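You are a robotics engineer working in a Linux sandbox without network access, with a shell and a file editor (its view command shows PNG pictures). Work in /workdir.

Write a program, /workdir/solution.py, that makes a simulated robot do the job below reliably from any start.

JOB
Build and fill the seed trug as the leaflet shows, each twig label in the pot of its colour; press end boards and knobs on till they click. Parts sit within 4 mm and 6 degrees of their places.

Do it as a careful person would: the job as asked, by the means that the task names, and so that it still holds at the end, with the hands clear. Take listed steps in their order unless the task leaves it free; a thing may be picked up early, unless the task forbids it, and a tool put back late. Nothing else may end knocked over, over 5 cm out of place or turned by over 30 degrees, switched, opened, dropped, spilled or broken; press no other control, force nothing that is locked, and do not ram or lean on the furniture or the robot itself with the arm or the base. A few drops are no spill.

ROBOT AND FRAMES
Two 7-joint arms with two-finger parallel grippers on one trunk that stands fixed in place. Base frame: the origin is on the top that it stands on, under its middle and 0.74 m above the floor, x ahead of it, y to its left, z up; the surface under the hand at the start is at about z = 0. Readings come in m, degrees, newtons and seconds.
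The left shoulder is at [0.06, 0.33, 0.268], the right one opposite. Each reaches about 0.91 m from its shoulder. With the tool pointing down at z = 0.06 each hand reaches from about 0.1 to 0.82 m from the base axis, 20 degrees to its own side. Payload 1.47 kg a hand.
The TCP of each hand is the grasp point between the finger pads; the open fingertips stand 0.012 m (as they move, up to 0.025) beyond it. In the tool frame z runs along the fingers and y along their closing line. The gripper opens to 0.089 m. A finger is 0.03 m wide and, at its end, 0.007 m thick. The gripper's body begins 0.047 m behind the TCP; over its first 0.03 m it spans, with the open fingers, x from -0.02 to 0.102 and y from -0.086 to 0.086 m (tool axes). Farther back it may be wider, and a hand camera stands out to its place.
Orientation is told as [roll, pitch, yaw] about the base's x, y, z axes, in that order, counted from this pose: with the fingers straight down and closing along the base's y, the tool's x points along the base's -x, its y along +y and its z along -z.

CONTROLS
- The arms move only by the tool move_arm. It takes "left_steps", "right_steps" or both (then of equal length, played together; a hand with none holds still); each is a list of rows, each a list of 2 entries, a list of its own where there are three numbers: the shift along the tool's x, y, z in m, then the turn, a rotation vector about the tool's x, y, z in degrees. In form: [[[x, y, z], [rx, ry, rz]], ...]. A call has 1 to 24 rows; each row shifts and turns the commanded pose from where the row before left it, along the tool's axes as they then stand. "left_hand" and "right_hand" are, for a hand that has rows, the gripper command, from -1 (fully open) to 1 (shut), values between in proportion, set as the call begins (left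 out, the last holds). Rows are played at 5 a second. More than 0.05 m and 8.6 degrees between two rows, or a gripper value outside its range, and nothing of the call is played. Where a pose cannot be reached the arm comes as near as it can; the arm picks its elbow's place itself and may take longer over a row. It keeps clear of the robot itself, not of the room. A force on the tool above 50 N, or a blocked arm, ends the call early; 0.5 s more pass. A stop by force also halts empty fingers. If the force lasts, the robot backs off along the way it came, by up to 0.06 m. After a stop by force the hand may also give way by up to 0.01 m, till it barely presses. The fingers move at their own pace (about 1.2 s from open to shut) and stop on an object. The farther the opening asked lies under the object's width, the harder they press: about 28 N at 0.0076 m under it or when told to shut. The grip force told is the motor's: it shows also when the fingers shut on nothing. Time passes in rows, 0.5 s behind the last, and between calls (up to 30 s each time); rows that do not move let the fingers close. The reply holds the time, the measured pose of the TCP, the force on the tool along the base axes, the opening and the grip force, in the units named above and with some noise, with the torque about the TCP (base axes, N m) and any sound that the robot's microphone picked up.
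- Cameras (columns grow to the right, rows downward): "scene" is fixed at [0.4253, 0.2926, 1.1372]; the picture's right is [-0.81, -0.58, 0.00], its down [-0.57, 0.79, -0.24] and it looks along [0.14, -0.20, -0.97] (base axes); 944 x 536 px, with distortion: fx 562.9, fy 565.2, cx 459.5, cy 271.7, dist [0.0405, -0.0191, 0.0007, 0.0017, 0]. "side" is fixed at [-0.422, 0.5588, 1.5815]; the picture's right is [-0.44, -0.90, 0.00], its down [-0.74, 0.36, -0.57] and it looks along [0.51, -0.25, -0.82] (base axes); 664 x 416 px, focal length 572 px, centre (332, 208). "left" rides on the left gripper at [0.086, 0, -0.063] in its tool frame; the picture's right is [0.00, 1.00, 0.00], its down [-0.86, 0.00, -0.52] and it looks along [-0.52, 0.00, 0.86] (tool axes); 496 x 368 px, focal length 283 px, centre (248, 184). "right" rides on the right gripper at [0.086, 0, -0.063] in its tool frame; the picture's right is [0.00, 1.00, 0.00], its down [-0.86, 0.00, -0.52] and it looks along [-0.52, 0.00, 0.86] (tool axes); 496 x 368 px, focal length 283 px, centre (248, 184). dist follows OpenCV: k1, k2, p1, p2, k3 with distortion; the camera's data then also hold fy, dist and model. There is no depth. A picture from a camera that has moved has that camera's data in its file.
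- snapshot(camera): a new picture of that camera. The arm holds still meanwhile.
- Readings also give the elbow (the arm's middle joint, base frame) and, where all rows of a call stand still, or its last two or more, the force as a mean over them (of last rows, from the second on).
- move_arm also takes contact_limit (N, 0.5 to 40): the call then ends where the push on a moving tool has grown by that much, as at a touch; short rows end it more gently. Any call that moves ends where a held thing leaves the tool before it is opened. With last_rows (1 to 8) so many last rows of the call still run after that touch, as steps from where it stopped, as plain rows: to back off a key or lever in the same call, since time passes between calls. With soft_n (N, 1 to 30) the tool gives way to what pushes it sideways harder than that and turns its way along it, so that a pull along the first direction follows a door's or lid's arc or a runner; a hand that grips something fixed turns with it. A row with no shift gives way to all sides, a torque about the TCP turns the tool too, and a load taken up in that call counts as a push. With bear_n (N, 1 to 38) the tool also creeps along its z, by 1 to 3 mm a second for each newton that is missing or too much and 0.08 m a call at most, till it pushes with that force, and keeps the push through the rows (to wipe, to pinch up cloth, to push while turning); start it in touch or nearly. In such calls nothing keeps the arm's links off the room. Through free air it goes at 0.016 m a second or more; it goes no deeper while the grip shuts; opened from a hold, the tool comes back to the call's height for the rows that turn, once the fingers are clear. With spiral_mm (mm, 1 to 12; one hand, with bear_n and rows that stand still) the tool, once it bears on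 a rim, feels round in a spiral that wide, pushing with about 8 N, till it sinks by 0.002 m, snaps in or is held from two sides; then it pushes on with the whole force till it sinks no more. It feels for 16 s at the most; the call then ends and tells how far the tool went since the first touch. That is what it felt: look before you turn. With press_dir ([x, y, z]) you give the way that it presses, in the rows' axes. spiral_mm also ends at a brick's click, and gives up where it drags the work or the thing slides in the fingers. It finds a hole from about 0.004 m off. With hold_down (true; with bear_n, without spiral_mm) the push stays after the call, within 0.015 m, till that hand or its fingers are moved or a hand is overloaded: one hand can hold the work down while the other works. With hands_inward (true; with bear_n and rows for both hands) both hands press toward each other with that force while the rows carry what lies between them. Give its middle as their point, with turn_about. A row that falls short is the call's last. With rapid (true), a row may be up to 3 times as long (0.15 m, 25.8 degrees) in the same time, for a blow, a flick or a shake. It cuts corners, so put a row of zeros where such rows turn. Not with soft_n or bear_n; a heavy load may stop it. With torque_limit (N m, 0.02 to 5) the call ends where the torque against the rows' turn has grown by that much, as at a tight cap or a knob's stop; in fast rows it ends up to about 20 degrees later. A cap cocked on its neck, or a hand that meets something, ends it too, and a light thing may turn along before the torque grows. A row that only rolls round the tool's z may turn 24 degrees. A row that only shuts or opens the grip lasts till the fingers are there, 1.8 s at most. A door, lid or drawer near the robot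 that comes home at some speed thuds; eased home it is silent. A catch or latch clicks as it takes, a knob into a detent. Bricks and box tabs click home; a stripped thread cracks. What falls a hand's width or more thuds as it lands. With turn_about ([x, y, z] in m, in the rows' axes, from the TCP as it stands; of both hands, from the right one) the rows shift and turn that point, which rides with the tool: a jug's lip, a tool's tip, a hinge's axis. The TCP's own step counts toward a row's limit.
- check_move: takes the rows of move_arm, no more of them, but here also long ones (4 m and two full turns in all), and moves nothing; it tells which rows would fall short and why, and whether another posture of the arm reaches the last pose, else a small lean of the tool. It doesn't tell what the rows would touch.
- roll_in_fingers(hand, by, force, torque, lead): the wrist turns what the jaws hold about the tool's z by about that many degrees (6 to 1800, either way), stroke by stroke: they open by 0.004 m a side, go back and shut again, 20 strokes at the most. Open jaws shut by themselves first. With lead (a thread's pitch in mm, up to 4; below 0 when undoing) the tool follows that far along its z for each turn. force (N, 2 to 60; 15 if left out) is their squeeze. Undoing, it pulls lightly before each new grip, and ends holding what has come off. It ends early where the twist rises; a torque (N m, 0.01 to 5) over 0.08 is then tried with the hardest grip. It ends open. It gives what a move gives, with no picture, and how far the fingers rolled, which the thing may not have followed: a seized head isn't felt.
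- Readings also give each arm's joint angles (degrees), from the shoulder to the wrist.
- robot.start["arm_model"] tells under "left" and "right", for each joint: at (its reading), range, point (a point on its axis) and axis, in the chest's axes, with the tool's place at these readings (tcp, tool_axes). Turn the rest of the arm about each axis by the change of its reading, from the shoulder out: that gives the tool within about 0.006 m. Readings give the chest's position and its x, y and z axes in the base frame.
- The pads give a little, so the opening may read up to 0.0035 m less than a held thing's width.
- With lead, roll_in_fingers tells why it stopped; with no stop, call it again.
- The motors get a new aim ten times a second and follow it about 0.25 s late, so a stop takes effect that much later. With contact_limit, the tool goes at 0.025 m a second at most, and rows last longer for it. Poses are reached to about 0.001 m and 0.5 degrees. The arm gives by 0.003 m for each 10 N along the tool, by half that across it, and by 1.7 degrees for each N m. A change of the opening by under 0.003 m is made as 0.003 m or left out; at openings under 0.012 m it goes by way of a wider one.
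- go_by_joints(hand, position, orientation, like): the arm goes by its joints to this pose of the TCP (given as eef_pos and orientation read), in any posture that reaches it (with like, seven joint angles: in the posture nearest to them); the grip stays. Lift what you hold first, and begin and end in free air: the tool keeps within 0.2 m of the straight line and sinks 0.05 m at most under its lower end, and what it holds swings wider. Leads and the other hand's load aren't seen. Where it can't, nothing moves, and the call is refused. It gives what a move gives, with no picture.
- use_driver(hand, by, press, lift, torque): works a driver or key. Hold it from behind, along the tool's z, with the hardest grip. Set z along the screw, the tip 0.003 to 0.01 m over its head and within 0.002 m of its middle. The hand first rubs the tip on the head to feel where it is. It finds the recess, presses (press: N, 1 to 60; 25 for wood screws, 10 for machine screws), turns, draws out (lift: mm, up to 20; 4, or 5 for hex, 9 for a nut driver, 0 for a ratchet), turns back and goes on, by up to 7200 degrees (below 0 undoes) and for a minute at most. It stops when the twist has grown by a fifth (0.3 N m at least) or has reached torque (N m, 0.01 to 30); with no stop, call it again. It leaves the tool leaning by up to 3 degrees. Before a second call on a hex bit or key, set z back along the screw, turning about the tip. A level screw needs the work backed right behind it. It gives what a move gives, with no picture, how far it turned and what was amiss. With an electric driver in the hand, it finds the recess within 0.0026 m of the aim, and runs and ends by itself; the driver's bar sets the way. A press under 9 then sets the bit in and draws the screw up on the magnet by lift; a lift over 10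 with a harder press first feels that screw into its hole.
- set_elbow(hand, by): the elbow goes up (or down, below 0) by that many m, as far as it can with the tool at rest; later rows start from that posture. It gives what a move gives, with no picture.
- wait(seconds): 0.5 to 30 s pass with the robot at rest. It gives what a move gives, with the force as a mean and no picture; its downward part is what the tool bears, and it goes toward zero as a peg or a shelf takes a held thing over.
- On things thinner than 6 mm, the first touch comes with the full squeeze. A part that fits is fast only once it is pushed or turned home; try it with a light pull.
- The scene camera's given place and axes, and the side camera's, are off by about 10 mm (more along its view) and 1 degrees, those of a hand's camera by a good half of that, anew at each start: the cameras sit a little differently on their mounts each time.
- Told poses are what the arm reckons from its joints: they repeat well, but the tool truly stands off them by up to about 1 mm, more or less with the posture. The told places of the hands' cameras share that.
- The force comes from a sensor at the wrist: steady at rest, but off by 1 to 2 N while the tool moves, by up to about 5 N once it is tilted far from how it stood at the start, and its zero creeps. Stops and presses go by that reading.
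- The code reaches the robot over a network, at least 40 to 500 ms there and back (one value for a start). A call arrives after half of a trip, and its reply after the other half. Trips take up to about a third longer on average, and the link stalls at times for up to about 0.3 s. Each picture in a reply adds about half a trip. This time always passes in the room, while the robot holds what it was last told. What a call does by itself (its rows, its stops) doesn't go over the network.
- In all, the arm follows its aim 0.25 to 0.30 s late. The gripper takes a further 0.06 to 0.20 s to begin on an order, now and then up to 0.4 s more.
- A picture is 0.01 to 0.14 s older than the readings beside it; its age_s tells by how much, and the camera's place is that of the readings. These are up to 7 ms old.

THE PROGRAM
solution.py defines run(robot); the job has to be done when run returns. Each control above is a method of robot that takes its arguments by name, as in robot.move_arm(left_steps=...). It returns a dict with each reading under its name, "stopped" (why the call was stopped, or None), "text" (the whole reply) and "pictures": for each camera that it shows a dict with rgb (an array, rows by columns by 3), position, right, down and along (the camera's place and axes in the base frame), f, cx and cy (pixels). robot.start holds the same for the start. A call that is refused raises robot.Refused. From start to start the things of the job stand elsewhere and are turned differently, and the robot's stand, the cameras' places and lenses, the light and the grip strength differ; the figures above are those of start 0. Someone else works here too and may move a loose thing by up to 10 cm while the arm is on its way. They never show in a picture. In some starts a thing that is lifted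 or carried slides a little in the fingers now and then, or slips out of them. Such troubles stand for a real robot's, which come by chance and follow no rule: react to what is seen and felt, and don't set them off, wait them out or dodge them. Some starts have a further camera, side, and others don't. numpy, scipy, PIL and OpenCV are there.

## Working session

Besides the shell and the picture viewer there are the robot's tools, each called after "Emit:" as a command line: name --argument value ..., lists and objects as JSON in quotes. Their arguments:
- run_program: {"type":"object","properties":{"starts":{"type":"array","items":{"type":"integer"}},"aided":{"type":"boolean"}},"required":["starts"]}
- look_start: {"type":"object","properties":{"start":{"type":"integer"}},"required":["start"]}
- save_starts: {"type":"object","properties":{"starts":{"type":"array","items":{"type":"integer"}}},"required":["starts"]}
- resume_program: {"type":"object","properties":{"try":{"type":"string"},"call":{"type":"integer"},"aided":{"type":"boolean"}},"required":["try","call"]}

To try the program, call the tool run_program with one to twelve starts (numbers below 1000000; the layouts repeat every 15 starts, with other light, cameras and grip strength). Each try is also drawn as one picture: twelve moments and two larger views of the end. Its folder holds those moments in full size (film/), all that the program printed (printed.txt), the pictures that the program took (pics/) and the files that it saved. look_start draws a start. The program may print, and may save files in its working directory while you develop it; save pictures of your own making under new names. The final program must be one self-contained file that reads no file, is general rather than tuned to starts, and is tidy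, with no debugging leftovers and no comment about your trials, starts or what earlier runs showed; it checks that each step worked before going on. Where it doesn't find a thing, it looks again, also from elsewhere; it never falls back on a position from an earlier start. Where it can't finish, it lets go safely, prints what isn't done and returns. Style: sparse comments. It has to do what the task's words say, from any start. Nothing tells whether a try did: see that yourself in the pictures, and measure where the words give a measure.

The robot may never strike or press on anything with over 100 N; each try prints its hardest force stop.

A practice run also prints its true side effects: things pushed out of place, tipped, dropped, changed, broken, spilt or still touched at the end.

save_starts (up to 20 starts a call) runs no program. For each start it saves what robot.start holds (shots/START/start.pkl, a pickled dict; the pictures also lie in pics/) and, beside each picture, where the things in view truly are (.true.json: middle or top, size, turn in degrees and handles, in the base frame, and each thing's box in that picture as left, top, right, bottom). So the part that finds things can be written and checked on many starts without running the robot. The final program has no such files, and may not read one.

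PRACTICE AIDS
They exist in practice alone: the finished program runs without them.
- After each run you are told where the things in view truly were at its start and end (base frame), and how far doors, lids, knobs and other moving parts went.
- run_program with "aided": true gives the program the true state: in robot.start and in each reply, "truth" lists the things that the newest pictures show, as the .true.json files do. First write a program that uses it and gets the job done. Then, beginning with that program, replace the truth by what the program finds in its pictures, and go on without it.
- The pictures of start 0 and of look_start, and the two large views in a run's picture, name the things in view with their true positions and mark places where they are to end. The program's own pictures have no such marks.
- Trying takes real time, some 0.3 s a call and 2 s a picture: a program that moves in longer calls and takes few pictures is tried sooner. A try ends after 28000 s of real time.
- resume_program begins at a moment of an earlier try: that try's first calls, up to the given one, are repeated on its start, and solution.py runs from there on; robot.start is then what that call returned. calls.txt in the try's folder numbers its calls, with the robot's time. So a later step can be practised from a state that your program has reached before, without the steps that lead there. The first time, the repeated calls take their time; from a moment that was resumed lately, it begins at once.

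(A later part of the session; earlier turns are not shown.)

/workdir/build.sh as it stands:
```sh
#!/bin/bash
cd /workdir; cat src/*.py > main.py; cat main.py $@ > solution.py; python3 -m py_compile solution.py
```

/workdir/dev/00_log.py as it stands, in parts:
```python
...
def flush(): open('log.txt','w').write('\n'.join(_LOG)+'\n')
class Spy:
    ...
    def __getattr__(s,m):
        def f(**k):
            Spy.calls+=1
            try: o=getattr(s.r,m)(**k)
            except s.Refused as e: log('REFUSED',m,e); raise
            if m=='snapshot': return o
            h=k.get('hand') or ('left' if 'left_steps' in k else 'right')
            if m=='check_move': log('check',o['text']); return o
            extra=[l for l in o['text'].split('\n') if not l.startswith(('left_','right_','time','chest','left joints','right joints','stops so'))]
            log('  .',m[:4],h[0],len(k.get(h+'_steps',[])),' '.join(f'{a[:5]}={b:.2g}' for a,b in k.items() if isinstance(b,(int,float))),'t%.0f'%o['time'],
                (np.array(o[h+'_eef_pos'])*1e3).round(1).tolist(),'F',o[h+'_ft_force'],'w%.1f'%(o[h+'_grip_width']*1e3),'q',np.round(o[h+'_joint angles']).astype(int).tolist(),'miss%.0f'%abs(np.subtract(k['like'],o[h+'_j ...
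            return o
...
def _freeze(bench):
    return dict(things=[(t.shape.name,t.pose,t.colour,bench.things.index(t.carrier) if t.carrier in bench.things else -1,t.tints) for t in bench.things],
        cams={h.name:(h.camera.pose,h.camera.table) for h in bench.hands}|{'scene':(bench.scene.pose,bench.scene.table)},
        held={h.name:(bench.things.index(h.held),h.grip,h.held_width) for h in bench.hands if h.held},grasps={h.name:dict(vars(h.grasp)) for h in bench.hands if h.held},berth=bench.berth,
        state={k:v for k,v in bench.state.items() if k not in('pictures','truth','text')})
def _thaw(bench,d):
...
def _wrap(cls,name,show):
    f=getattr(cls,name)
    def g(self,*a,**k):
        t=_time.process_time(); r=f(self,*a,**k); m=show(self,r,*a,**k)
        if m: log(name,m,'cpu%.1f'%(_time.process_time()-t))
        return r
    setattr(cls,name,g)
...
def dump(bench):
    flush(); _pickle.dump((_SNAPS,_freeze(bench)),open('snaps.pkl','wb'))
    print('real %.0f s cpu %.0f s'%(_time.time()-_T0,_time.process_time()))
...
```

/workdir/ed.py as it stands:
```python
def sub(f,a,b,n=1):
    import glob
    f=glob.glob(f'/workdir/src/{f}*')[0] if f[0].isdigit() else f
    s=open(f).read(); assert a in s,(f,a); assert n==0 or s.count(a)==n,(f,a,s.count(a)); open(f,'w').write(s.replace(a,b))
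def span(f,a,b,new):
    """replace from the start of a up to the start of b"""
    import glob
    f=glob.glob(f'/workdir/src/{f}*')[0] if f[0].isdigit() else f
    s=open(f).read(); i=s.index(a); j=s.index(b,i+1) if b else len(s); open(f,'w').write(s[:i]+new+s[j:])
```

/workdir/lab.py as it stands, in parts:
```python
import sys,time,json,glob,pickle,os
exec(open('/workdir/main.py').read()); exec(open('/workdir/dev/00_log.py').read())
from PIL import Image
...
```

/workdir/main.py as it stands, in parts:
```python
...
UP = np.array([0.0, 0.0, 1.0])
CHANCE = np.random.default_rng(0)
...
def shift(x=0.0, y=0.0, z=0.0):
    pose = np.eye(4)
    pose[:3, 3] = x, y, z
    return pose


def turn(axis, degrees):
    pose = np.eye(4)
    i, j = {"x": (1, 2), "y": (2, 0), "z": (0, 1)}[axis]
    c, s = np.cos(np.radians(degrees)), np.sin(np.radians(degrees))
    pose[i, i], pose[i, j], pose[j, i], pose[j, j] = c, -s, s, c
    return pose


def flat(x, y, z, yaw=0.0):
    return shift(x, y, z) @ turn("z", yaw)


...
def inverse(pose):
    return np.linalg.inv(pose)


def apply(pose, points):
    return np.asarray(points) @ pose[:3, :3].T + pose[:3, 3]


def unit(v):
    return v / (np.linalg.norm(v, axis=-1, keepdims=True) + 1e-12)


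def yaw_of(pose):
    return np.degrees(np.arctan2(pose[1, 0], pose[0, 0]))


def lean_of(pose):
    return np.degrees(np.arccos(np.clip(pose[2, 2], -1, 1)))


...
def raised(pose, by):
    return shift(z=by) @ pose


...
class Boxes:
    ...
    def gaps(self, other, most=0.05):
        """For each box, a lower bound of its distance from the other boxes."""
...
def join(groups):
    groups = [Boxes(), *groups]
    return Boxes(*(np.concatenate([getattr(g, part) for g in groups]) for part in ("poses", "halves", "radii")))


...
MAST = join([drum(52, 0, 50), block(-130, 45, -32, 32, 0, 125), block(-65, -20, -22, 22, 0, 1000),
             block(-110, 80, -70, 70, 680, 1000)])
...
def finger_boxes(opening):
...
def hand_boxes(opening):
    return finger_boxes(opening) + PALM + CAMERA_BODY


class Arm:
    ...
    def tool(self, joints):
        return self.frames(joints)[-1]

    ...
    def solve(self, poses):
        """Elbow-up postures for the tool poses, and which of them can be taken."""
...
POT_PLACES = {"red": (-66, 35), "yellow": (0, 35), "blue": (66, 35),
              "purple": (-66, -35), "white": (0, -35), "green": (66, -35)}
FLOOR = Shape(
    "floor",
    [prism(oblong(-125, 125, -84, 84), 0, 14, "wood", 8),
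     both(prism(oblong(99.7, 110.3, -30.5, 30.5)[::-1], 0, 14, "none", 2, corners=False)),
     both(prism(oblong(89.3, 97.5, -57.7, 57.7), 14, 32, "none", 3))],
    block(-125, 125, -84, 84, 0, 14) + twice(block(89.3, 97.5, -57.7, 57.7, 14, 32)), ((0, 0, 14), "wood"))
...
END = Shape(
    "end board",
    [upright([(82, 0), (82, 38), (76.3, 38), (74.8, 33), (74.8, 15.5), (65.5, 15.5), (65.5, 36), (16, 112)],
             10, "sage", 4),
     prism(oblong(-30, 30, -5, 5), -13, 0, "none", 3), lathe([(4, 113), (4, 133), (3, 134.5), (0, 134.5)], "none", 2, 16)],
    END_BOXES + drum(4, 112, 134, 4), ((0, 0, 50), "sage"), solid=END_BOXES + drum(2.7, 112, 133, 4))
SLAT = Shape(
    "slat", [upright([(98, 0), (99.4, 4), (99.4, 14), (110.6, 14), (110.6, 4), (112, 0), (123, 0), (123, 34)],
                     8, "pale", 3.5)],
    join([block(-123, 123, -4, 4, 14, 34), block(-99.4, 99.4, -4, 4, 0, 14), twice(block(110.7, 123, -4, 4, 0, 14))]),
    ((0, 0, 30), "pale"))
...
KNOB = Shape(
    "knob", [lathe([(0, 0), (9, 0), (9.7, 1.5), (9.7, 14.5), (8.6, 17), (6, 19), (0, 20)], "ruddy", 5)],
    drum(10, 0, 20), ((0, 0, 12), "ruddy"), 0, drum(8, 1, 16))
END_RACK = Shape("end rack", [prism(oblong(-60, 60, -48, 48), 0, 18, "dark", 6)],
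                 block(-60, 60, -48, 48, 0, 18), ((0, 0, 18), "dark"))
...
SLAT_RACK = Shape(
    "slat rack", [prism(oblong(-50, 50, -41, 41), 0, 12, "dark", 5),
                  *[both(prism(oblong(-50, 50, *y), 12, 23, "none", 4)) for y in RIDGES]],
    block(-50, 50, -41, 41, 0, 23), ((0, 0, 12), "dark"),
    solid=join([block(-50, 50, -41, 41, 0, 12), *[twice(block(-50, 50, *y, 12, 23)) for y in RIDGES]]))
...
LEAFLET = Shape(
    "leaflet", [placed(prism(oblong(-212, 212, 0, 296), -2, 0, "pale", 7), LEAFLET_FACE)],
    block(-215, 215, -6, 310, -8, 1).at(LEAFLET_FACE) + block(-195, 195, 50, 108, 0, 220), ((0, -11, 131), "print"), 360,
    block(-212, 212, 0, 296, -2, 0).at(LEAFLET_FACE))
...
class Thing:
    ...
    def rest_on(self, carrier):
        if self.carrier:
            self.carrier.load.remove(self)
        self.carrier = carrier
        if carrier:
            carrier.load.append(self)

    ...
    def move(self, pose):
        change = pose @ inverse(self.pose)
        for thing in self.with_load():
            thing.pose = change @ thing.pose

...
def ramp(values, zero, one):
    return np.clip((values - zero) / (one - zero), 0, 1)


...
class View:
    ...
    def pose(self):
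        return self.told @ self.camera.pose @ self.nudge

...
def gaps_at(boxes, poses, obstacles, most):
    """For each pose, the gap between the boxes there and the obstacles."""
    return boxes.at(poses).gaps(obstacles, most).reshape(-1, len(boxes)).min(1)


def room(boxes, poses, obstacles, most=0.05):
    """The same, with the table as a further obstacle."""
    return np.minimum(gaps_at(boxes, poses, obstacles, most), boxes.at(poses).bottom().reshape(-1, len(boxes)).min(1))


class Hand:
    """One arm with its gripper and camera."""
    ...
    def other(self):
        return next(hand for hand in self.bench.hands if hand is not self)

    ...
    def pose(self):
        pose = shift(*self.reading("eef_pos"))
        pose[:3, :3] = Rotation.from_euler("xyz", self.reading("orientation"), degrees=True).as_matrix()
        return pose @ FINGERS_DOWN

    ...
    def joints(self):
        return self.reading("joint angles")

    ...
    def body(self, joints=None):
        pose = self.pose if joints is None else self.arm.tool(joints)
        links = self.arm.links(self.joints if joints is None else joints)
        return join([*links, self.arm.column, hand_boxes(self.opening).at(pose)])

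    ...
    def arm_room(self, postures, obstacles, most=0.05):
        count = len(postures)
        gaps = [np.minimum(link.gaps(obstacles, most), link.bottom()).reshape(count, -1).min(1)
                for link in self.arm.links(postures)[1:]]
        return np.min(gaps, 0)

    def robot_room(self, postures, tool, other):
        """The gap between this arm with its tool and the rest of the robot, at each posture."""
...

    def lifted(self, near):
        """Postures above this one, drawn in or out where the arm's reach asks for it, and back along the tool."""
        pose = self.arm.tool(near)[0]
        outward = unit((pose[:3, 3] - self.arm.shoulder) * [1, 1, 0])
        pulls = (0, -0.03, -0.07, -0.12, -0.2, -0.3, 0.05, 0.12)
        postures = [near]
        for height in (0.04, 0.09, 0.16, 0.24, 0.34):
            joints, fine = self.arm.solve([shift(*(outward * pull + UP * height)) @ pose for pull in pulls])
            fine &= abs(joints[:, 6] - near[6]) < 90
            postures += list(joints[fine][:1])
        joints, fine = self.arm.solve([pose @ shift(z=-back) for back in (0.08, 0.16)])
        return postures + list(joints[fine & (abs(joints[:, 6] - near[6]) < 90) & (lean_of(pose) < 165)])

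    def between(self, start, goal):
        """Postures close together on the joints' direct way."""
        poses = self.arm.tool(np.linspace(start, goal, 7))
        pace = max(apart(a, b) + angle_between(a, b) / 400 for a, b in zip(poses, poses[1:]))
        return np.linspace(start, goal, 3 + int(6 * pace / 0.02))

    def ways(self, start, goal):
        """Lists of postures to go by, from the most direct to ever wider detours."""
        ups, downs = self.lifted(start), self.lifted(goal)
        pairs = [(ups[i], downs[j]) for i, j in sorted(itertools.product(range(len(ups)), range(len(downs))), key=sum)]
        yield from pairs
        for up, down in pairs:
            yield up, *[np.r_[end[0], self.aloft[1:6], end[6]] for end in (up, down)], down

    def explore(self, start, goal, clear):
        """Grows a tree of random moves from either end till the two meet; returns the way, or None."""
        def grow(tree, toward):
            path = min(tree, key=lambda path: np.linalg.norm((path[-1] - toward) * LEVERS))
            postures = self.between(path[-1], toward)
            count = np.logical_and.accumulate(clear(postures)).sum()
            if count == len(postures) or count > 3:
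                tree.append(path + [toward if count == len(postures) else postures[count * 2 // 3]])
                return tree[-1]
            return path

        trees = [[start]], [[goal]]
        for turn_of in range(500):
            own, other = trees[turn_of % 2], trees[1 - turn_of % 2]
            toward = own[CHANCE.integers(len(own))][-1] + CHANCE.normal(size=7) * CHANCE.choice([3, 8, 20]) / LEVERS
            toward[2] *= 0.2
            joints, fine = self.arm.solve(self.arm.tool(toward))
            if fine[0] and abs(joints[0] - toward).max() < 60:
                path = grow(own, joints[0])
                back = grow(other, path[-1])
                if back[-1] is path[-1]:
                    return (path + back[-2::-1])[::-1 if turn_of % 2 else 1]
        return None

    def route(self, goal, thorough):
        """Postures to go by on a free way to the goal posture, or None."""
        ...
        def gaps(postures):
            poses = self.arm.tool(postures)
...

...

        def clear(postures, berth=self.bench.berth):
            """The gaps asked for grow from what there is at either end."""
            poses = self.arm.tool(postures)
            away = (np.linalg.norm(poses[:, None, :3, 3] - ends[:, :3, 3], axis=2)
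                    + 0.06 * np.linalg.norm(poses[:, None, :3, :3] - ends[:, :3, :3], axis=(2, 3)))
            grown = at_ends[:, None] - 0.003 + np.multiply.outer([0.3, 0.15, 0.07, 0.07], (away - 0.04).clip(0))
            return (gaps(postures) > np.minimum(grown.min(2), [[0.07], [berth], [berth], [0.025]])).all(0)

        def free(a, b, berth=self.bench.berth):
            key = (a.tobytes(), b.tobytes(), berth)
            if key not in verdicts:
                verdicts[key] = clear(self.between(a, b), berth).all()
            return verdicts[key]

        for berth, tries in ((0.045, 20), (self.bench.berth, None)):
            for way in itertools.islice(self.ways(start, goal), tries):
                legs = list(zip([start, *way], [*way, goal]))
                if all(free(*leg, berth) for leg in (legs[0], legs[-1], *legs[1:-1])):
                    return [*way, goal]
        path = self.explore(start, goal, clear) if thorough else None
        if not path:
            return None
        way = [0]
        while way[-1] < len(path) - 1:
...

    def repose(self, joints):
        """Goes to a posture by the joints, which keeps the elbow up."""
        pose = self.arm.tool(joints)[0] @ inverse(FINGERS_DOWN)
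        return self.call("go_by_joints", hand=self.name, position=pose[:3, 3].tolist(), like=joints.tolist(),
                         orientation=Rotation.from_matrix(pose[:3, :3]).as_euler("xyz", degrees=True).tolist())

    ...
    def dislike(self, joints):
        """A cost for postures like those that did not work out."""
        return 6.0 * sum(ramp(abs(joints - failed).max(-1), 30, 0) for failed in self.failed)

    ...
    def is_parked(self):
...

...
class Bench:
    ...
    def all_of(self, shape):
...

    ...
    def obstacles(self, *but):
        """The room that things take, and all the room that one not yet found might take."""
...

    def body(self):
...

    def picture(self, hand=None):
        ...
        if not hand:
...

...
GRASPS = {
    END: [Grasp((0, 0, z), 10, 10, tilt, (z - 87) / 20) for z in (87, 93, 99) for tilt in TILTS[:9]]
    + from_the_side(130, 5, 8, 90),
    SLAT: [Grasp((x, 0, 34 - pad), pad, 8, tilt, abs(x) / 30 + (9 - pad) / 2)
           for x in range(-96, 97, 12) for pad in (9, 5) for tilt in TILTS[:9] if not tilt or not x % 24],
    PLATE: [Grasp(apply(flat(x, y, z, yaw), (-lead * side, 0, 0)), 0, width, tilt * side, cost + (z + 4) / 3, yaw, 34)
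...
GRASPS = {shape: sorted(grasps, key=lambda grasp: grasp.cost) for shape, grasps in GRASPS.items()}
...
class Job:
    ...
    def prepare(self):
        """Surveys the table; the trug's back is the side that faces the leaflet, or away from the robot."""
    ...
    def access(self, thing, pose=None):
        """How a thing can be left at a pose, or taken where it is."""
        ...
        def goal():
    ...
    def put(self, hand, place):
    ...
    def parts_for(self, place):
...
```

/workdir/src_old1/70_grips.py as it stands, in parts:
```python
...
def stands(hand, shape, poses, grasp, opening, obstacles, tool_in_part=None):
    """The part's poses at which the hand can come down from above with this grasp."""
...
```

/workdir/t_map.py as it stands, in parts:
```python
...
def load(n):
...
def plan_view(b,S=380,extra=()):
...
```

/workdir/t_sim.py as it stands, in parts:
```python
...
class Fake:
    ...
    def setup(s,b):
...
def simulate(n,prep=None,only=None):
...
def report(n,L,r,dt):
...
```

```bash
cd /workdir; cat > t_k.py <<'E'
from t_sim import *
r=Fake(); j=Job(r); b=j.bench; lab._thaw(b,pickle.load(open('worlds/2.pkl','rb'))); r.setup(b); b.survey=lambda:None; j.prepare()
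w=lambda *a:sys.stdout.write(' '.join(map(str,a))+'\n')
for t in b.things:
    if t.shape in(KNOB,LEAFLET,FLOOR,END_RACK,SLAT_RACK): w(t,pz(t.pose))
k=min(b.all_of(KNOB),key=lambda t:t.pose[1,3])
b.things=[t for t in b.things if t.shape not in (END,SLAT)] if len(sys.argv)>1 else b.things
A=j.access(k); ex=[]
for h in b.hands:
  for g in GRASPS[KNOB]:
    S=A.stands(h,g)
    if S:
        w(h.name,'tilt %.0f'%np.degrees(np.arctan2(-g.pose[0,2],-g.pose[2,2])))
        for s in S:
            q=h.arm.solve(s.above)[0][0]; ok=h.route(q,False) is not None
            w('   yaw %.0f c%.1f rise %.0f'%(yaw_of(s.part),s.cost,s.rise*1e3),s.joints.round(),ok)
            if len(ex)<2 and (ok or not ex): ex.append((h.body(s.joints),(255,0,0) if not ok else (0,160,0)))
cv2.imwrite('v/a.png',plan_view(b,700,ex+[(b.hands[1].body(),(0,0,255))])[...,::-1])
E
python3 t_k.py 1 | head -60
```

```text
floor (486.2 24.4 -0.2 y-178.3 l0.2)
leaflet (475.8 -307.8 -0.2 y179.8 l0.2)
end rack (504.5 -136.9 -0.3 y-2.0 l0.1)
slat rack (195.6 -64.2 0.1 y176.4 l0.0)
knob (160.2 -157.9 -0.0 y2.1 l0.0)
knob (218.2 -319.6 0.0 y-3.7 l0.0)
left tilt 50
   yaw 116 c3.4 rise 50 [ 91.  47.  -8. 116.  26. -31.  -3.] True
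   yaw 120 c2.7 rise 50 [ 97.  48. -12. 114.  34. -30.  -4.] False
left tilt 60
   yaw 112 c4.5 rise 50 [ 84.  52.  -2. 117.  17. -49.  -2.] False
   yaw 116 c2.1 rise 50 [ 88.  53.  -3. 115.  25. -48.  -4.] False
```

View /workdir/v/a.png

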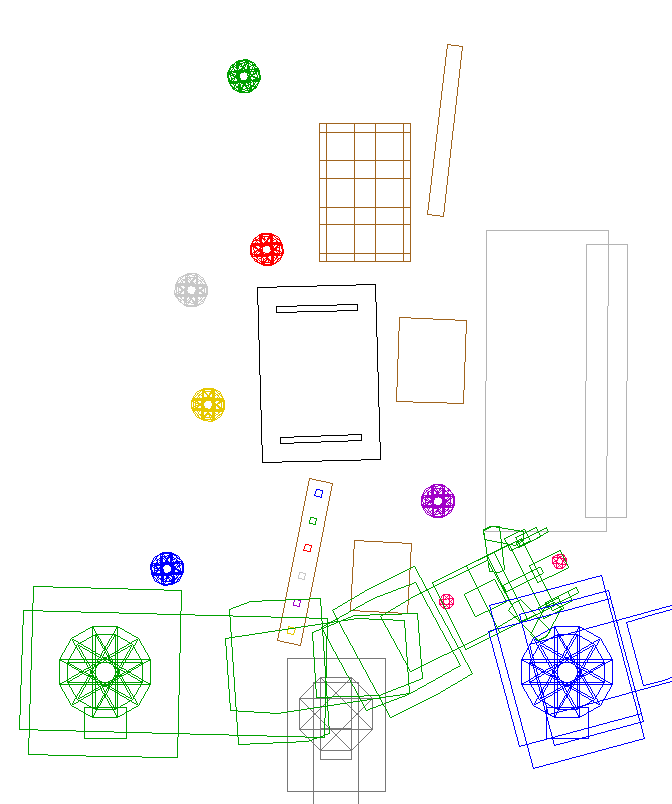

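```bash
cd /workdir; cat >> t_k.py <<'E'
h=b.hands[1]; w(h.arm.limits.tolist()); other=h.other.body(h.other.parked)
for g in GRASPS[KNOB][:13]:
    opened=hand_boxes(g.wide); F=opened+finger_boxes(g.width); P=A.poses@g.entry
    gap=np.min([gaps_at(F,np.array([raised(p,z) for p in P]),A.obstacles,.02) for z in (0,.02,.05)],0); q,f=h.arm.solve(P); rr=h.robot_room(q,opened,other); ar=h.arm_room(q,A.obstacles)
    err=np.linalg.norm((h.arm.tool(q)-P)[:,:3,3],axis=1)
    ks=np.nonzero((gap>.001)&(err<.002))[0]; ks=ks[np.argsort(-np.minimum(rr,ar)[ks])][:3]
    w('tilt %.0f n%d'%(np.degrees(np.arctan2(-g.pose[0,2],-g.pose[2,2])),(gap>.001).sum()),*[f'| y{4*k} g{gap[k]*1e3:.0f} {f[k]} rob{rr[k]*1e3:.0f} arm{ar[k]*1e3:.0f} {q[k].round().astype(int).tolist()}' for k in ks[:2]])
E
python3 t_k.py 1 | tail -14
```

```text
[[-167.0, 167.0], [-108.0, 110.0], [-167.0, 167.0], [33.0, 156.0], [-167.0, 167.0], [-87.0, 170.0], [-163.0, 163.0]]
tilt -0 n0
tilt 10 n0
tilt -10 n4
tilt 20 n3 | y248 g1 False rob25 arm-7 [-21, -64, -7, -163, 19, 48, -101] | y244 g5 False rob26 arm-31 [-24, -76, -6, -160, 17, 56, -96]
tilt -20 n29 | y68 g1 False rob25 arm-7 [-21, -64, -7, -163, 19, 48, 79] | y356 g20 False rob-26 arm50 [93, -29, -20, -167, 111, -32, 149]
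tilt 30 n10 | y260 g1 False rob25 arm31 [-26, -35, -9, -174, 35, 44, -138] | y252 g8 False rob25 arm49 [-29, -43, -10, -169, 33, 44, -130]
tilt -30 n34 | y80 g1 False rob25 arm31 [-26, -35, -9, -174, 35, 44, 42] | y72 g8 False rob25 arm49 [-29, -43, -10, -169, 33, 44, 50]
tilt 40 n35 | y260 g4 False rob25 arm22 [-39, -19, -5, 180, 44, 51, -157] | y256 g8 False rob21 arm29 [-40, -22, -6, -178, 45, 50, -155]
tilt -40 n35 | y80 g4 False rob25 arm22 [-39, -19, -5, 180, 44, 51, 23] | y76 g8 False rob21 arm29 [-40, -22, -6, -178, 45, 50, 25]
tilt 50 n37 | y264 g1 False rob28 arm36 [-49, -3, -1, 171, 43, 58, -169] | y260 g6 False rob25 arm33 [-51, -5, -1, 173, 45, 58, -169]
tilt -50 n37 | y84 g1 False rob28 arm36 [-49, -3, -1, 171, 43, 58, 11] | y80 g6 False rob25 arm33 [-51, -5, -1, 173, 45, 58, 11]
tilt 60 n38 | y264 g2 False rob28 arm50 [-58, 9, 2, 164, 41, 64, -175] | y116 g2 False rob26 arm50 [69, 8, -2, 166, -43, 64, 176]
tilt -60 n38 | y84 g2 False rob28 arm50 [-58, 9, 2, 164, 41, 64, 5] | y296 g2 False rob26 arm50 [69, 8, -2, 166, -43, 64, -4]
```

```bash
cd /workdir; cat > t_k.py <<'E'
from t_sim import *
r=Fake(); j=Job(r); b=j.bench; lab._thaw(b,pickle.load(open('worlds/2.pkl','rb'))); r.setup(b); b.survey=lambda:None; j.prepare()
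w=lambda *a:sys.stdout.write(' '.join(map(str,a))+'\n')
k=min(b.all_of(KNOB),key=lambda t:t.pose[1,3])
for st in j.steps[:-1]:
    t=[t for t in j.parts_for(st) if t is not k][0]; t.rest_on(st.carrier); t.move(st.pose); st.thing=t
h=b.hands[0]
for dx,dy in ((0,0),(.002,0),(-.002,0),(0,.003),(0,-.003)):
  k0=k.pose; k.move(shift(dx,dy)@k0); A=j.access(k); w(dx,dy)
  for g in GRASPS[KNOB]:
    for s in A.stands(h,g):
        q=h.arm.solve(s.above)[0][0]; ok=h.route(q,False) is not None; T=s.above[None]; tool=hand_boxes(g.wide); o=h.other.body(); ob=b.obstacles()
        w('  tilt %.0f'%np.degrees(np.arctan2(-g.pose[0,2],-g.pose[2,2])),'yaw %.0f c%.1f rise %.0f'%(yaw_of(s.part),s.cost,s.rise*1e3),q.round(),ok,'room %.0f arm %.0f mast %.0f/%.0f other %.0f/%.0f'%tuple(1e3*x[0] for x in(room(tool,T,ob),h.arm_room(q[None],ob),gaps_at(tool,T,MAST,.1),h.arm_room(q[None],MAST,.1),gaps_at(tool,T,o,.1),h.arm_room(q[None],o,.1))))
  k.move(k0)
E
python3 t_k.py 1 | head -40
```

```text
0 0
  tilt 50 yaw 116 c3.4 rise 50 [ 95.  39. -11. 119.  29. -26.  -6.] True room 15 arm 50 mast 100/28 other 13/38
  tilt 50 yaw 120 c2.7 rise 50 [102.  41. -17. 117.  37. -24.  -7.] False room 17 arm 50 mast 100/6 other 10/27
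  tilt 60 yaw 112 c4.5 rise 50 [ 85.  44.  -2. 121.  18. -45.  -4.] False room 14 arm 50 mast 100/18 other 26/71
  tilt 60 yaw 116 c2.1 rise 50 [ 89.  44.  -3. 119.  27. -44.  -6.] False room 17 arm 50 mast 100/11 other 21/65
0.002 0
  tilt 50 yaw 116 c4.2 rise 50 [ 94.  39. -11. 118.  28. -26.  -6.] True room 13 arm 50 mast 100/28 other 14/38
  tilt 50 yaw 120 c2.8 rise 50 [102.  41. -17. 117.  37. -24.  -6.] False room 15 arm 50 mast 100/7 other 9/28
  tilt 60 yaw 116 c2.6 rise 50 [ 88.  44.  -3. 119.  26. -44.  -6.] False room 15 arm 50 mast 100/11 other 23/65
-0.002 0
  tilt 50 yaw 116 c2.5 rise 50 [ 95.  39. -11. 119.  29. -26.  -6.] True room 17 arm 50 mast 100/29 other 13/37
  tilt 50 yaw 120 c2.8 rise 50 [103.  41. -17. 117.  37. -24.  -7.] False room 19 arm 50 mast 100/4 other 9/27
  tilt 60 yaw 112 c3.7 rise 50 [ 85.  44.  -2. 121.  18. -45.  -4.] False room 16 arm 50 mast 100/17 other 25/71
  tilt 60 yaw 116 c2.1 rise 50 [ 89.  44.  -4. 119.  27. -44.  -6.] False room 19 arm 50 mast 100/11 other 19/64
0 0.003
  tilt 50 yaw 116 c2.6 rise 50 [ 94.  39. -11. 119.  28. -27.  -6.] True room 15 arm 50 mast 100/30 other 16/40
  tilt 50 yaw 120 c2.4 rise 50 [102.  40. -16. 117.  37. -25.  -7.] False room 17 arm 50 mast 100/7 other 11/30
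  tilt 60 yaw 112 c3.8 rise 50 [ 85.  43.  -2. 122.  18. -45.  -3.] False room 15 arm 50 mast 100/15 other 28/74
  tilt 60 yaw 116 c2.1 rise 50 [ 89.  44.  -3. 120.  26. -44.  -6.] False room 17 arm 50 mast 100/12 other 23/67
0 -0.003
  tilt 50 yaw 116 c4.3 rise 50 [ 95.  39. -11. 118.  29. -26.  -6.] True room 14 arm 50 mast 100/27 other 11/35
  tilt 60 yaw 116 c2.4 rise 50 [ 89.  45.  -4. 119.  27. -43.  -6.] False room 17 arm 50 mast 100/10 other 20/62
```

```bash
cd /workdir; cat > e.py <<'E'
from ed import *
sub('50','''        return 6.0 * sum(ramp(abs(joints - failed).max(-1), 30, 0) for failed in self.failed)''',
'''        return sum(3.0 * ramp(abs(joints - failed).max(-1), span, 0) for failed in self.failed for span in (4, 6, 30))''')
E
python3 e.py; cat > dev/exp.py <<'E'
_run=run; _Job=Job; _J=[]
def Job(r):
    _J.append(_Job(r)); return _J[0]
_wrap(_Job,'prepare',lambda s,r:_pickle.dump(_freeze(s.bench),open('world.pkl','wb')))
_wrap(_Job,'inspect',lambda s,r:'done')
def run(robot):
    try:
        _run(Spy(robot)); _J[0].bench.picture(); verdict()
    except Exception: print(_tb.format_exc()[-700:])
    dump(_J[0].bench)
E
python3 - <<'E'
from ed import *
sub('dev/00_log.py',"            if m=='snapshot': return o\n","""            if m=='snapshot':
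                T=o.get('truth') or []; T=T['things'] if isinstance(T,dict) else T
                _TRUTH[Spy.calls]=[(t['name'],t.get('centre') or t.get('top'),t.get('yaw'),t.get('tilt')) for t in T]; return o
""")
sub('dev/00_log.py',"_LOG=[]\n","""_LOG=[]; _TRUTH={}
def offsets(upto=10**9):
    \"\"\"latest true offsets (mm, floor frame) of the parts that are near a seat\"\"\"
    last={}; fl=None
    for c in sorted(_TRUTH):
        if c>upto: break
        fl=next((t for t in _TRUTH[c] if t[0]=='trug floor'),fl)
        if not fl: continue
        F=inverse(flat(*fl[1][:2],0,fl[2]))
        for n,p,yaw,tilt in _TRUTH[c]:
            key=next((k for k in ('end board','slat','plate','thumb pot','label','handle','knob') if k in n and 'rack' not in n and 'holder' not in n),None)
            if not key or p is None: continue
            seats={'end board':[(x,0,74.5) for x in(105,-105)],'slat':[(0,y,32.5) for y in(70.2,-70.2)],'plate':[(0,0,35)],'thumb pot':[(*q,37) for q in POT_PLACES.values()],'label':[(*q,70) for q in POT_PLACES.values()],'handle':[(0,0,132)],'knob':[(x,0,148) for x in(105,-105)]}[key]
            d=apply(F,p)*1e3-np.array(seats); k=np.linalg.norm(d,axis=1).argmin()
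            if np.linalg.norm(d[k])<15: last[key,k]=(c,n,d[k],tilt)
    return last
def verdict():
    L=offsets()
    if not L: return
    o=[]
    for key in ('end board','slat','plate','thumb pot','label','handle','knob'):
        V=[v for (k,_),v in L.items() if k==key]
        o.append('%s x%d'%(key[-5:].strip(),len(V))+(' %.1f/%.0f'%(max(np.linalg.norm(v[2]) for v in V),max(v[3] or 0 for v in V)) if V else ''))
    print('TRUE',', '.join(o))
""")
sub('dev/00_log.py',"    flush(); _pickle.dump((_SNAPS","    flush(); _pickle.dump(_TRUTH,open('truth.pkl','wb')); _pickle.dump((_SNAPS")
E
./build.sh dev/00_log.py dev/exp.py; time python3 t_sim.py 2; python3 -c "
import json,glob
for f in glob.glob('shots/0/pics/*.true.json')[:1]:
    d=json.load(open(f)); print(d.keys(), [t['name'] for t in d['things']])"
```

```text
2: 388 calls 676s robot, 259s cpu | green pot left t50 c3.3 VIA (545.0 255.0 ; knob left t50 c8.4; EXPLORE NONE CPU9.4; SAY KNOB: NO FREE WAY FOR THE LEFT ARM x16; knob left t60 c9.5; EXPLORE NONE CPU10.0 x2; knob left t50 c12.5; EXPLORE NONE CPU10.7; knob left t60 c15.1; EXPLORE NONE CPU11.3; knob left t50 c21.5; EXPLORE NONE CPU11.8; knob left t60 c22.9; EXPLORE NONE CPU11.7; knob left t50 c26.0; EXPLORE NONE CPU10.8; knob left t60 c28.4; knob left t
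dict_keys(['time_s', 'things']) ['trug floor', 'side slat', 'side slat', 'pot plate', 'red thumb pot', 'red twig label', 'yellow thumb pot', 'yellow twig label', 'blue thumb pot', 'blue twig label', 'purple thumb pot', 'purple twig label', 'white thumb pot', 'white twig label', 'green thumb pot', 'green twig label']
real	4m19.897s
user	3m59.583s
sys	0m1.674s
```

```bash
cd /workdir; cat > t_k.py <<'E'
from t_sim import *
w=lambda *a:sys.stdout.write(' '.join(map(str,a))+'\n')
def prep(j):
    for st in j.steps[:-2]:
        t=j.parts_for(st)[0]; t.rest_on(st.carrier); t.move(st.pose); st.thing=t; st.loose=False
_r=Hand.route
def route(s,goal,th):
    x=_r(s,goal,False); w(s.name,s.held,s.joints.round(),goal.round(),x and len(x),s.other.is_parked()) if x is None or goal[0]>80 else 0; return x
Hand.route=route
j,r,L,dt=simulate(2,prep,lambda j:j.steps[-2:]); report(2,L,r,dt)
E
python3 t_k.py | cut -c1-200 | head -30
```

```text
left None [  30.   28.    0.   81.    0.   71. -113.] [102.  41. -17. 117.  37. -24.  -7.] None True
left None [  30.   28.    0.   81.    0.   71. -113.] [ 89.  44.  -3. 119.  27. -44.  -6.] None True
left None [  30.   28.    0.   81.    0.   71. -113.] [ 95.  39. -11. 119.  29. -26.  -6.] None True
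left None [  30.   28.    0.   81.    0.   71. -113.] [ 85.  44.  -2. 121.  18. -45.  -4.] None True
left None [  30.   28.    0.   81.    0.   71. -113.] [102.  41. -17. 117.  37. -24.  -7.] None True
left None [  30.   28.    0.   81.    0.   71. -113.] [ 89.  44.  -3. 119.  27. -44.  -6.] None True
left None [  30.   28.    0.   81.    0.   71. -113.] [ 95.  39. -11. 119.  29. -26.  -6.] None True
left None [  30.   28.    0.   81.    0.   71. -113.] [ 85.  44.  -2. 121.  18. -45.  -4.] None True
left None [  30.   28.    0.   81.    0.   71. -113.] [102.  41. -17. 117.  37. -24.  -7.] None True
left None [  30.   28.    0.   81.    0.   71. -113.] [ 89.  44.  -3. 119.  27. -44.  -6.] None True
left None [  30.   28.    0.   81.    0.   71. -113.] [ 95.  39. -11. 119.  29. -26.  -6.] None True
left None [  30.   28.    0.   81.    0.   71. -113.] [ 85.  44.  -2. 121.  18. -45.  -4.] None True
left None [  30.   28.    0.   81.    0.   71. -113.] [102.  41. -17. 117.  37. -24.  -7.] None True
left None [  30.   28.    0.   81.    0.   71. -113.] [ 89.  44.  -3. 119.  27. -44.  -6.] None True
left None [  30.   28.    0.   81.    0.   71. -113.] [ 95.  39. -11. 119.  29. -26.  -6.] None True
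left None [  30.   28.    0.   81.    0.   71. -113.] [ 85.  44.  -2. 121.  18. -45.  -4.] None True
2: 24 calls 39s robot, 31s cpu | knob left t50 c8.4; SAY KNOB: NO FREE WAY FOR THE LEFT ARM x16; knob left t60 c9.5; knob left t50 c12.5; knob left t60 c15.1; knob left t50 c21.5; knob left t60 c22.9;
```

```bash
cd /workdir; cat > e.py <<'E'
from ed import *
sub('50','''            toward[2] *= 0.2
''','''            if CHANCE.random() < 0.3:
                toward[:6] = self.aloft[:6] + CHANCE.normal(size=6) * [50, 10, 0, 10, 20, 20]
            toward[2] *= 0.2
''')
E
python3 e.py; ./build.sh dev/00_log.py dev/exp.py; sed -i 's/x=_r(s,goal,False)/x=_r(s,goal,th)/' t_k.py; for i in 1 2 3; do sed -i "s/^j,r,L,dt=/G['CHANCE']=np.random.default_rng(int(sys.argv[1]));j,r,L,dt=/" t_k.py; python3 t_k.py $i | cut -c1-330 | tail -4; done
```

```text
left None [  30.   28.    0.   81.    0.   71. -113.] [ 89.  44.  -3. 119.  27. -44.  -6.] None True
left None [  30.   28.    0.   81.    0.   71. -113.] [ 95.  39. -11. 119.  29. -26.  -6.] None True
left None [  30.   28.    0.   81.    0.   71. -113.] [ 85.  44.  -2. 121.  18. -45.  -4.] None True
2: 24 calls 39s robot, 260s cpu | knob left t50 c8.4; EXPLORE NONE CPU14.4; SAY KNOB: NO FREE WAY FOR THE LEFT ARM x16; knob left t60 c9.5; EXPLORE NONE CPU12.2; knob left t50 c12.5; EXPLORE NONE CPU11.7; knob left t60 c15.1; EXPLORE NONE CPU12.7 x2; knob left t50 c21.5; EXPLORE NONE CPU12.4; knob left t60 c22.9; EXPLORE NONE CP
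left None [  30.   28.    0.   81.    0.   71. -113.] [102.  41. -17. 117.  37. -24.  -7.] 3 True
2: 51 calls 88s robot, 28s cpu | knob left t50 c8.4; EXPLORE 13 CPU12.5; EXPLORE 9 CPU2.0
left None [  30.   28.    0.   81.    0.   71. -113.] [102.  41. -17. 117.  37. -24.  -7.] None True
left None [  30.   28.    0.   81.    0.   71. -113.] [ 89.  44.  -3. 119.  27. -44.  -6.] None True
left None [  30.   28.    0.   81.    0.   71. -113.] [ 95.  39. -11. 119.  29. -26.  -6.] 3 True
2: 54 calls 93s robot, 46s cpu | knob left t50 c8.4; EXPLORE NONE CPU13.4; SAY KNOB: NO FREE WAY FOR THE LEFT ARM x2; knob left t60 c9.5; EXPLORE NONE CPU13.2; knob left t50 c12.5; EXPLORE 10 CPU3.1
```

```bash
cd /workdir; cat > t_k2.py <<'E'
from t_sim import *
r=Fake(); j=Job(r); b=j.bench; lab._thaw(b,pickle.load(open('worlds/2.pkl','rb'))); r.setup(b); b.survey=lambda:None; j.prepare()
w=lambda *a:sys.stdout.write(' '.join(map(str,a))+'\n')
k=min(b.all_of(KNOB),key=lambda t:t.pose[1,3])
for st in j.steps[:-1]:
    t=[t for t in j.parts_for(st) if t is not k][0]; t.rest_on(st.carrier); t.move(st.pose); st.thing=t
h=b.hands[0]; tool=hand_boxes(.0395); ob=b.obstacles(); o=h.other.body()
def G4(P):
    T=h.arm.tool(P); return (1e3*np.array([room(tool,T,ob),h.arm_room(P,ob),gaps_at(tool,T,o,.1),h.arm_room(P,o,.1)+.01,h.arm_room(P,MAST,.1)+.01])).round().astype(int)
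for q in ([95,39,-11,119,29,-26,-6],[89,44,-3,119,27,-44,-6]):
    q=np.array(q,float); T=h.arm.tool(q)[0]; w(pz(T),T[:3,0].round(2),T[:3,2].round(2))
    for d in ((0,0,.1),(.05,.1,0),(.1,.1,0),(.05,.1,.05),(.1,.1,.1),(0,.1,0),(0,.1,.1),(.05,.05,.1)):
        P,f=h.arm.solve([shift(*np.multiply(d,s))@T for s in np.linspace(0,1,6)]); g=G4(P); w(d,f.all(),'ob',g[0],'oth',np.minimum(g[2],g[3]),'mast',g[4])
    P=h.between(q,h.parked)[:8]; g=G4(P); w('park ob',g[0],'oth',np.minimum(g[2],g[3]),'mast',g[4],[(x[:3,3]*1e3).round().tolist() for x in h.arm.tool(P)[::3]])
E
python3 t_k2.py
```

```text
(209.4 -303.0 74.7 y-63.6 l130.8) [ 0.29 -0.59  0.76] [ 0.34 -0.68 -0.65]
(0, 0, 0.1) True ob [17 17 16 15 15 15] oth [ 17   6  -5 -13 -18 -23] mast [39 36 32 28 24 22]
(0.05, 0.1, 0) True ob [17  8 -4 -3 14 18] oth [ 17  36  54  73  93 100] mast [39 45 42 38 44 52]
(0.1, 0.1, 0) True ob [ 17  -1 -20  -3  -3  14] oth [ 17  40  64  89 100 100] mast [39 44 51 62 79 97]
(0.05, 0.1, 0.05) True ob [17  6 -5 13 25 42] oth [17 30 44 60 78 94] mast [39 50 59 60 70 83]
(0.1, 0.1, 0.1) True ob [17 -5  1 12 39 50] oth [ 17  30  47  69  85 100] mast [ 39  55  80  94 110 110]
(0, 0.1, 0) True ob [17 17 15 15 21 37] oth [17 31 41 51 64 77] mast [39 44 34 24 20 19]
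(0, 0.1, 0.1) True ob [17 15 15 35 50 50] oth [17 20 26 33 41 48] mast [39 44 47 42 36 33]
(0.05, 0.05, 0.1) True ob [17  7 -3  3 17 27] oth [17 18 20 27 36 38] mast [39 49 59 68 77 85]
park ob [ 17   2  -9 -11 -16 -19 -24 -18] oth [17 21 28 37 47 58 70 82] mast [39 39 39 39 40 47 55 62] [[209.0, -303.0, 75.0], [256.0, -290.0, 77.0], [301.0, -274.0, 79.0]]
(204.8 -307.9 81.3 y-63.0 l119.6) [ 0.22 -0.44  0.87] [ 0.38 -0.78 -0.49]
(0, 0, 0.1) True ob [23 23 20 19 19 20] oth [ 15  12   4  -6 -17 -25] mast [22 30 43 42 39 37]
(0.05, 0.1, 0) True ob [23 12  0 -2 13 21] oth [ 15  34  52  71  90 100] mast [22 17  3  8 17 27]
(0.1, 0.1, 0) True ob [ 23   3 -16  -4  -4  13] oth [ 15  42  69  96 100 100] mast [22 21 21 36 57 77]
(0.05, 0.1, 0.05) True ob [23 10  0 12 29 46] oth [15 33 48 65 80 92] mast [22 17 14 22 37 51]
(0.1, 0.1, 0.1) True ob [23  0  0 15 38 50] oth [ 15  38  53  67  81 100] mast [ 22  23  40  64  93 110]
(0, 0.1, 0) True ob [23 22 20 20 25 40] oth [15 26 36 52 64 77] mast [ 22  12  -6 -18 -19 -18]
(0, 0.1, 0.1) True ob [23 20 20 38 50 50] oth [15 21 28 36 40 47] mast [22 18 25 35 34 33]
(0.05, 0.05, 0.1) True ob [23 12  1  3 21 31] oth [15 25 28 30 32 34] mast [22 26 41 58 75 84]
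park ob [ 23   8  -6  -9 -11 -15 -18 -23] oth [15 30 40 46 53 61 71 81] mast [22 23 26 34 42 50 58 65] [[205.0, -308.0, 81.0], [252.0, -299.0, 83.0], [298.0, -285.0, 85.0]]
```

```bash
cd /workdir; cat > e.py <<'E'
from ed import *
span('50','    def lifted(self, near):','    def between(self','''    def lifted(self, near, free):
        """Postures above this one with a free way to them, drawn aside where need be, and back along the tool."""
        pose = self.arm.tool(near)[0]
        outward = unit((pose[:3, 3] - self.arm.shoulder) * [1, 1, 0])
        asides = [outward * pull for pull in (0, -0.03, -0.07, -0.12, -0.2, -0.3, 0.05, 0.12)]
        asides += [apply(turn("z", yaw), outward * 0.09) for yaw in (150, 210, 110, 250, 60, 300)]
        groups = [[shift(*(aside + UP * height)) @ pose for aside in asides] for height in (0.04, 0.09, 0.16, 0.24, 0.34)]
        groups += [[pose @ shift(z=-back)] for back in (0.08, 0.16) if lean_of(pose) < 165]
        postures = [near]
        for joints, fine in map(self.arm.solve, groups):
            fine &= abs(joints[:, 6] - near[6]) < 90
            postures += itertools.islice((posture for posture in joints[fine] if free(near, posture)), 1)
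        return postures

''')
sub('50','''    def ways(self, start, goal):
        """Lists of postures to go by, from the most direct to ever wider detours."""
        ups, downs = self.lifted(start), self.lifted(goal)
''','''    def ways(self, start, goal, free):
        """Lists of postures to go by, from the most direct to ever wider detours."""
        yield start, goal
        ups, downs = self.lifted(start, free), self.lifted(goal, free)
''')
sub('50','''            key = (a.tobytes(), b.tobytes(), berth)''','''            key = (frozenset((a.tobytes(), b.tobytes())), berth)''')
sub('50','self.ways(start, goal), tries)','self.ways(start, goal, free), tries)')
sub('50','grown = at_ends[:, None] - 0.003 +','grown = at_ends[:, None] - 0.004 +')
E
python3 e.py; ./build.sh dev/00_log.py dev/exp.py; for i in 1 2; do python3 t_k.py $i | cut -c1-330 | tail -3; done
```

```text
left None [  30.   28.    0.   81.    0.   71. -113.] [ 95.  39. -11. 119.  29. -26.  -6.] None True
left None [  30.   28.    0.   81.    0.   71. -113.] [ 85.  44.  -2. 121.  18. -45.  -4.] None True
2: 24 calls 40s robot, 279s cpu | knob left t50 c8.4; EXPLORE NONE CPU12.4; SAY KNOB: NO FREE WAY FOR THE LEFT ARM x16; knob left t60 c9.5; EXPLORE NONE CPU12.8; knob left t50 c12.5; EXPLORE NONE CPU12.2; knob left t60 c15.1; EXPLORE NONE CPU13.7; knob left t50 c21.5; EXPLORE NONE CPU15.1; knob left t60 c22.9; EXPLORE NONE CPU16
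left None [  30.   28.    0.   81.    0.   71. -113.] [102.  41. -17. 117.  37. -24.  -7.] 3 True
2: 50 calls 86s robot, 30s cpu | knob left t50 c8.4; EXPLORE 13 CPU13.5; EXPLORE 13 CPU2.6
```

```bash
cd /workdir; cat > e.py <<'E'
from ed import *
span('50','        def clear(postures, berth=self.bench.berth):','    def repose(self','''        def clear(postures, berth):
            """The gaps asked for grow from what there is at either end."""
            poses = self.arm.tool(postures)
            away = (np.linalg.norm(poses[:, None, :3, 3] - ends[:, :3, 3], axis=2)
                    + 0.06 * np.linalg.norm(poses[:, None, :3, :3] - ends[:, :3, :3], axis=(2, 3)))
            grown = at_ends[:, None] - 0.004 + np.multiply.outer([0.3, 0.15, 0.07, 0.07], (away - 0.04).clip(0))
            return (gaps(postures) > np.minimum(grown.min(2), [[0.07], [berth], [berth], [min(berth, 0.025)]])).all(0)

        def free(a, b, berth):
            key = (frozenset((a.tobytes(), b.tobytes())), berth)
            if key not in verdicts:
                verdicts[key] = clear(self.between(a, b), berth).all()
            return verdicts[key]

        usual, least = self.bench.berth, self.bench.berth * 0.6
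        for berth, tries in ((0.045, 20), (usual, None), (least, None if thorough else 0)):
            ways = self.ways(start, goal, functools.partial(free, berth=min(berth, usual)))
            for way in itertools.islice(ways, tries):
                legs = list(zip([start, *way], [*way, goal]))
                if all(free(*leg, berth) for leg in (legs[0], legs[-1], *legs[1:-1])):
                    return [*way, goal]
        path = self.explore(start, goal, functools.partial(clear, berth=least)) if thorough else None
        if not path:
            return None
        way = [0]
        while way[-1] < len(path) - 1:
            here = way[-1]
            further = (k for k in range(len(path) - 1, here + 1, -1) if free(path[here], path[k], least))
            way.append(next(further, here + 1))
        return [path[k] for k in way[1:]]

''')
E
python3 e.py; ./build.sh dev/00_log.py dev/exp.py; for i in 1 2; do python3 t_k.py $i | cut -c1-330 | tail -3; done
```

```text
left None [  30.   28.    0.   81.    0.   71. -113.] [ 95.  39. -11. 119.  29. -26.  -6.] None True
left None [  30.   28.    0.   81.    0.   71. -113.] [ 85.  44.  -2. 121.  18. -45.  -4.] 3 True
2: 50 calls 87s robot, 67s cpu | knob left t50 c8.4; EXPLORE NONE CPU11.7; SAY KNOB: NO FREE WAY FOR THE LEFT ARM x3; knob left t60 c9.5; EXPLORE NONE CPU12.8; knob left t50 c12.5; EXPLORE NONE CPU13.2; knob left t60 c15.1
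left None [  30.   28.    0.   81.    0.   71. -113.] [102.  41. -17. 117.  37. -24.  -7.] 3 True
2: 49 calls 84s robot, 23s cpu | knob left t50 c8.4; EXPLORE 12 CPU9.9
```

```bash
cd /workdir; sed -i '/^for q in/,$d' t_k2.py; cat >> t_k2.py <<'E'
r.put('left',np.array([30,28,0,81,0,71,-113.])); r.st['left_grip_width']=.0395
_l=Hand.lifted
def lifted(s,near,free):
    o=_l(s,near,free); w('lift',[(x[:3,3]*1e3).round().astype(int).tolist() for x in s.arm.tool(o)]); lifted.o=o; return o
Hand.lifted=lifted; Hand.explore=lambda *a:None
g=np.array([95,39,-11,119,29,-26,-6.]); w(h.route(g,True))
for d in lifted.o[1:]:
    a=np.r_[d[0],h.aloft[1:6],d[6]]
    P=h.between(d,a); x=G4(P); w(d.round(),'ob',x[0].min(),x[1].min(),'oth',np.minimum(x[2],x[3]).min(),'mast',x[4].min(),gaps_at(tool,h.arm.tool(P),MAST,.1).min().round(3))
    P=h.between(d,h.joints); x=G4(P); w('    direct ob',x[0].min(),x[1].min(),'oth',np.minimum(x[2],x[3]).min(),'mast',x[4].min())
E
python3 t_k2.py
```

```text
lift [[587, 25, 217], [587, 25, 257], [587, 25, 307], [587, 25, 377], [527, 60, 457], [414, 125, 557]]
lift [[209, -303, 75], [193, -235, 115]]
lift [[587, 25, 217], [587, 25, 257], [587, 25, 307], [587, 25, 377], [527, 60, 457], [414, 125, 557]]
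lift [[209, -303, 75], [193, -235, 115]]
lift [[587, 25, 217], [587, 25, 257], [587, 25, 307], [587, 25, 377], [527, 60, 457], [414, 125, 557]]
lift [[209, -303, 75], [202, -274, 115], [182, -249, 127]]
None
[ 97.  29. -12. 127.  34. -25. -11.] ob 22 50 oth -85 mast -26 -0.034
    direct ob -28 50 oth 15 mast 38
[100.  24. -10. 132.  41. -27. -16.] ob 42 50 oth -76 mast -38 -0.041
    direct ob -14 50 oth 15 mast 20
```

```bash
cd /workdir; cat > e.py <<'E'
from ed import *
sub('50','''        """Postures above this one with a free way to them, drawn aside where need be, and back along the tool."""''',
'''        """Free ways up from this posture, drawn aside where need be, and back along the tool."""''')
sub('50','''        postures = [near]
        for joints, fine in map(self.arm.solve, groups):
            fine &= abs(joints[:, 6] - near[6]) < 90
            postures += itertools.islice((posture for posture in joints[fine] if free(near, posture)), 1)
        return postures
''','''        ways = [[near]]
        for joints, fine in map(self.arm.solve, groups):
            further = (way + [posture] for posture in joints[fine & (abs(joints[:, 6] - near[6]) < 90)]
                       for way in (ways[0], ways[-1]) if free(way[-1], posture))
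            ways.extend(itertools.islice(further, 1))
        return ways
''')
span('50','        yield start, goal\n','    def explore(self','''        yield [start, goal]
        ups, downs = self.lifted(start, free), self.lifted(goal, free)
        pairs = [(ups[i], downs[j]) for i, j in sorted(itertools.product(range(len(ups)), range(len(downs))), key=sum)]
        for up, down in pairs:
            yield up + down[::-1]
        for up, down in pairs:
            yield up + [np.r_[way[-1][0], self.aloft[1:6], way[-1][6]] for way in (up, down)] + down[::-1]

''')
sub('50','''                legs = list(zip([start, *way], [*way, goal]))
                if all(free(*leg, berth) for leg in (legs[0], legs[-1], *legs[1:-1])):
                    return [*way, goal]
''','''                legs = list(zip(way, way[1:]))
                if all(free(*leg, berth) for leg in (legs[-1], *legs[:-1])):
                    return way[1:]
''')
sub('50','''        """Postures close together on the joints' direct way."""''','''        """Postures close together on the joints' direct way."""''')
E
python3 e.py; ./build.sh dev/00_log.py dev/exp.py; for i in 1 2; do python3 t_k.py $i | cut -c1-330 | tail -3; done
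```

```text
left None [  30.   28.    0.   81.    0.   71. -113.] [102.  41. -17. 117.  37. -24.  -7.] 3 True
2: 50 calls 84s robot, 14s cpu | knob left t50 c8.4
left None [  30.   28.    0.   81.    0.   71. -113.] [102.  41. -17. 117.  37. -24.  -7.] 3 True
2: 50 calls 84s robot, 14s cpu | knob left t50 c8.4
```

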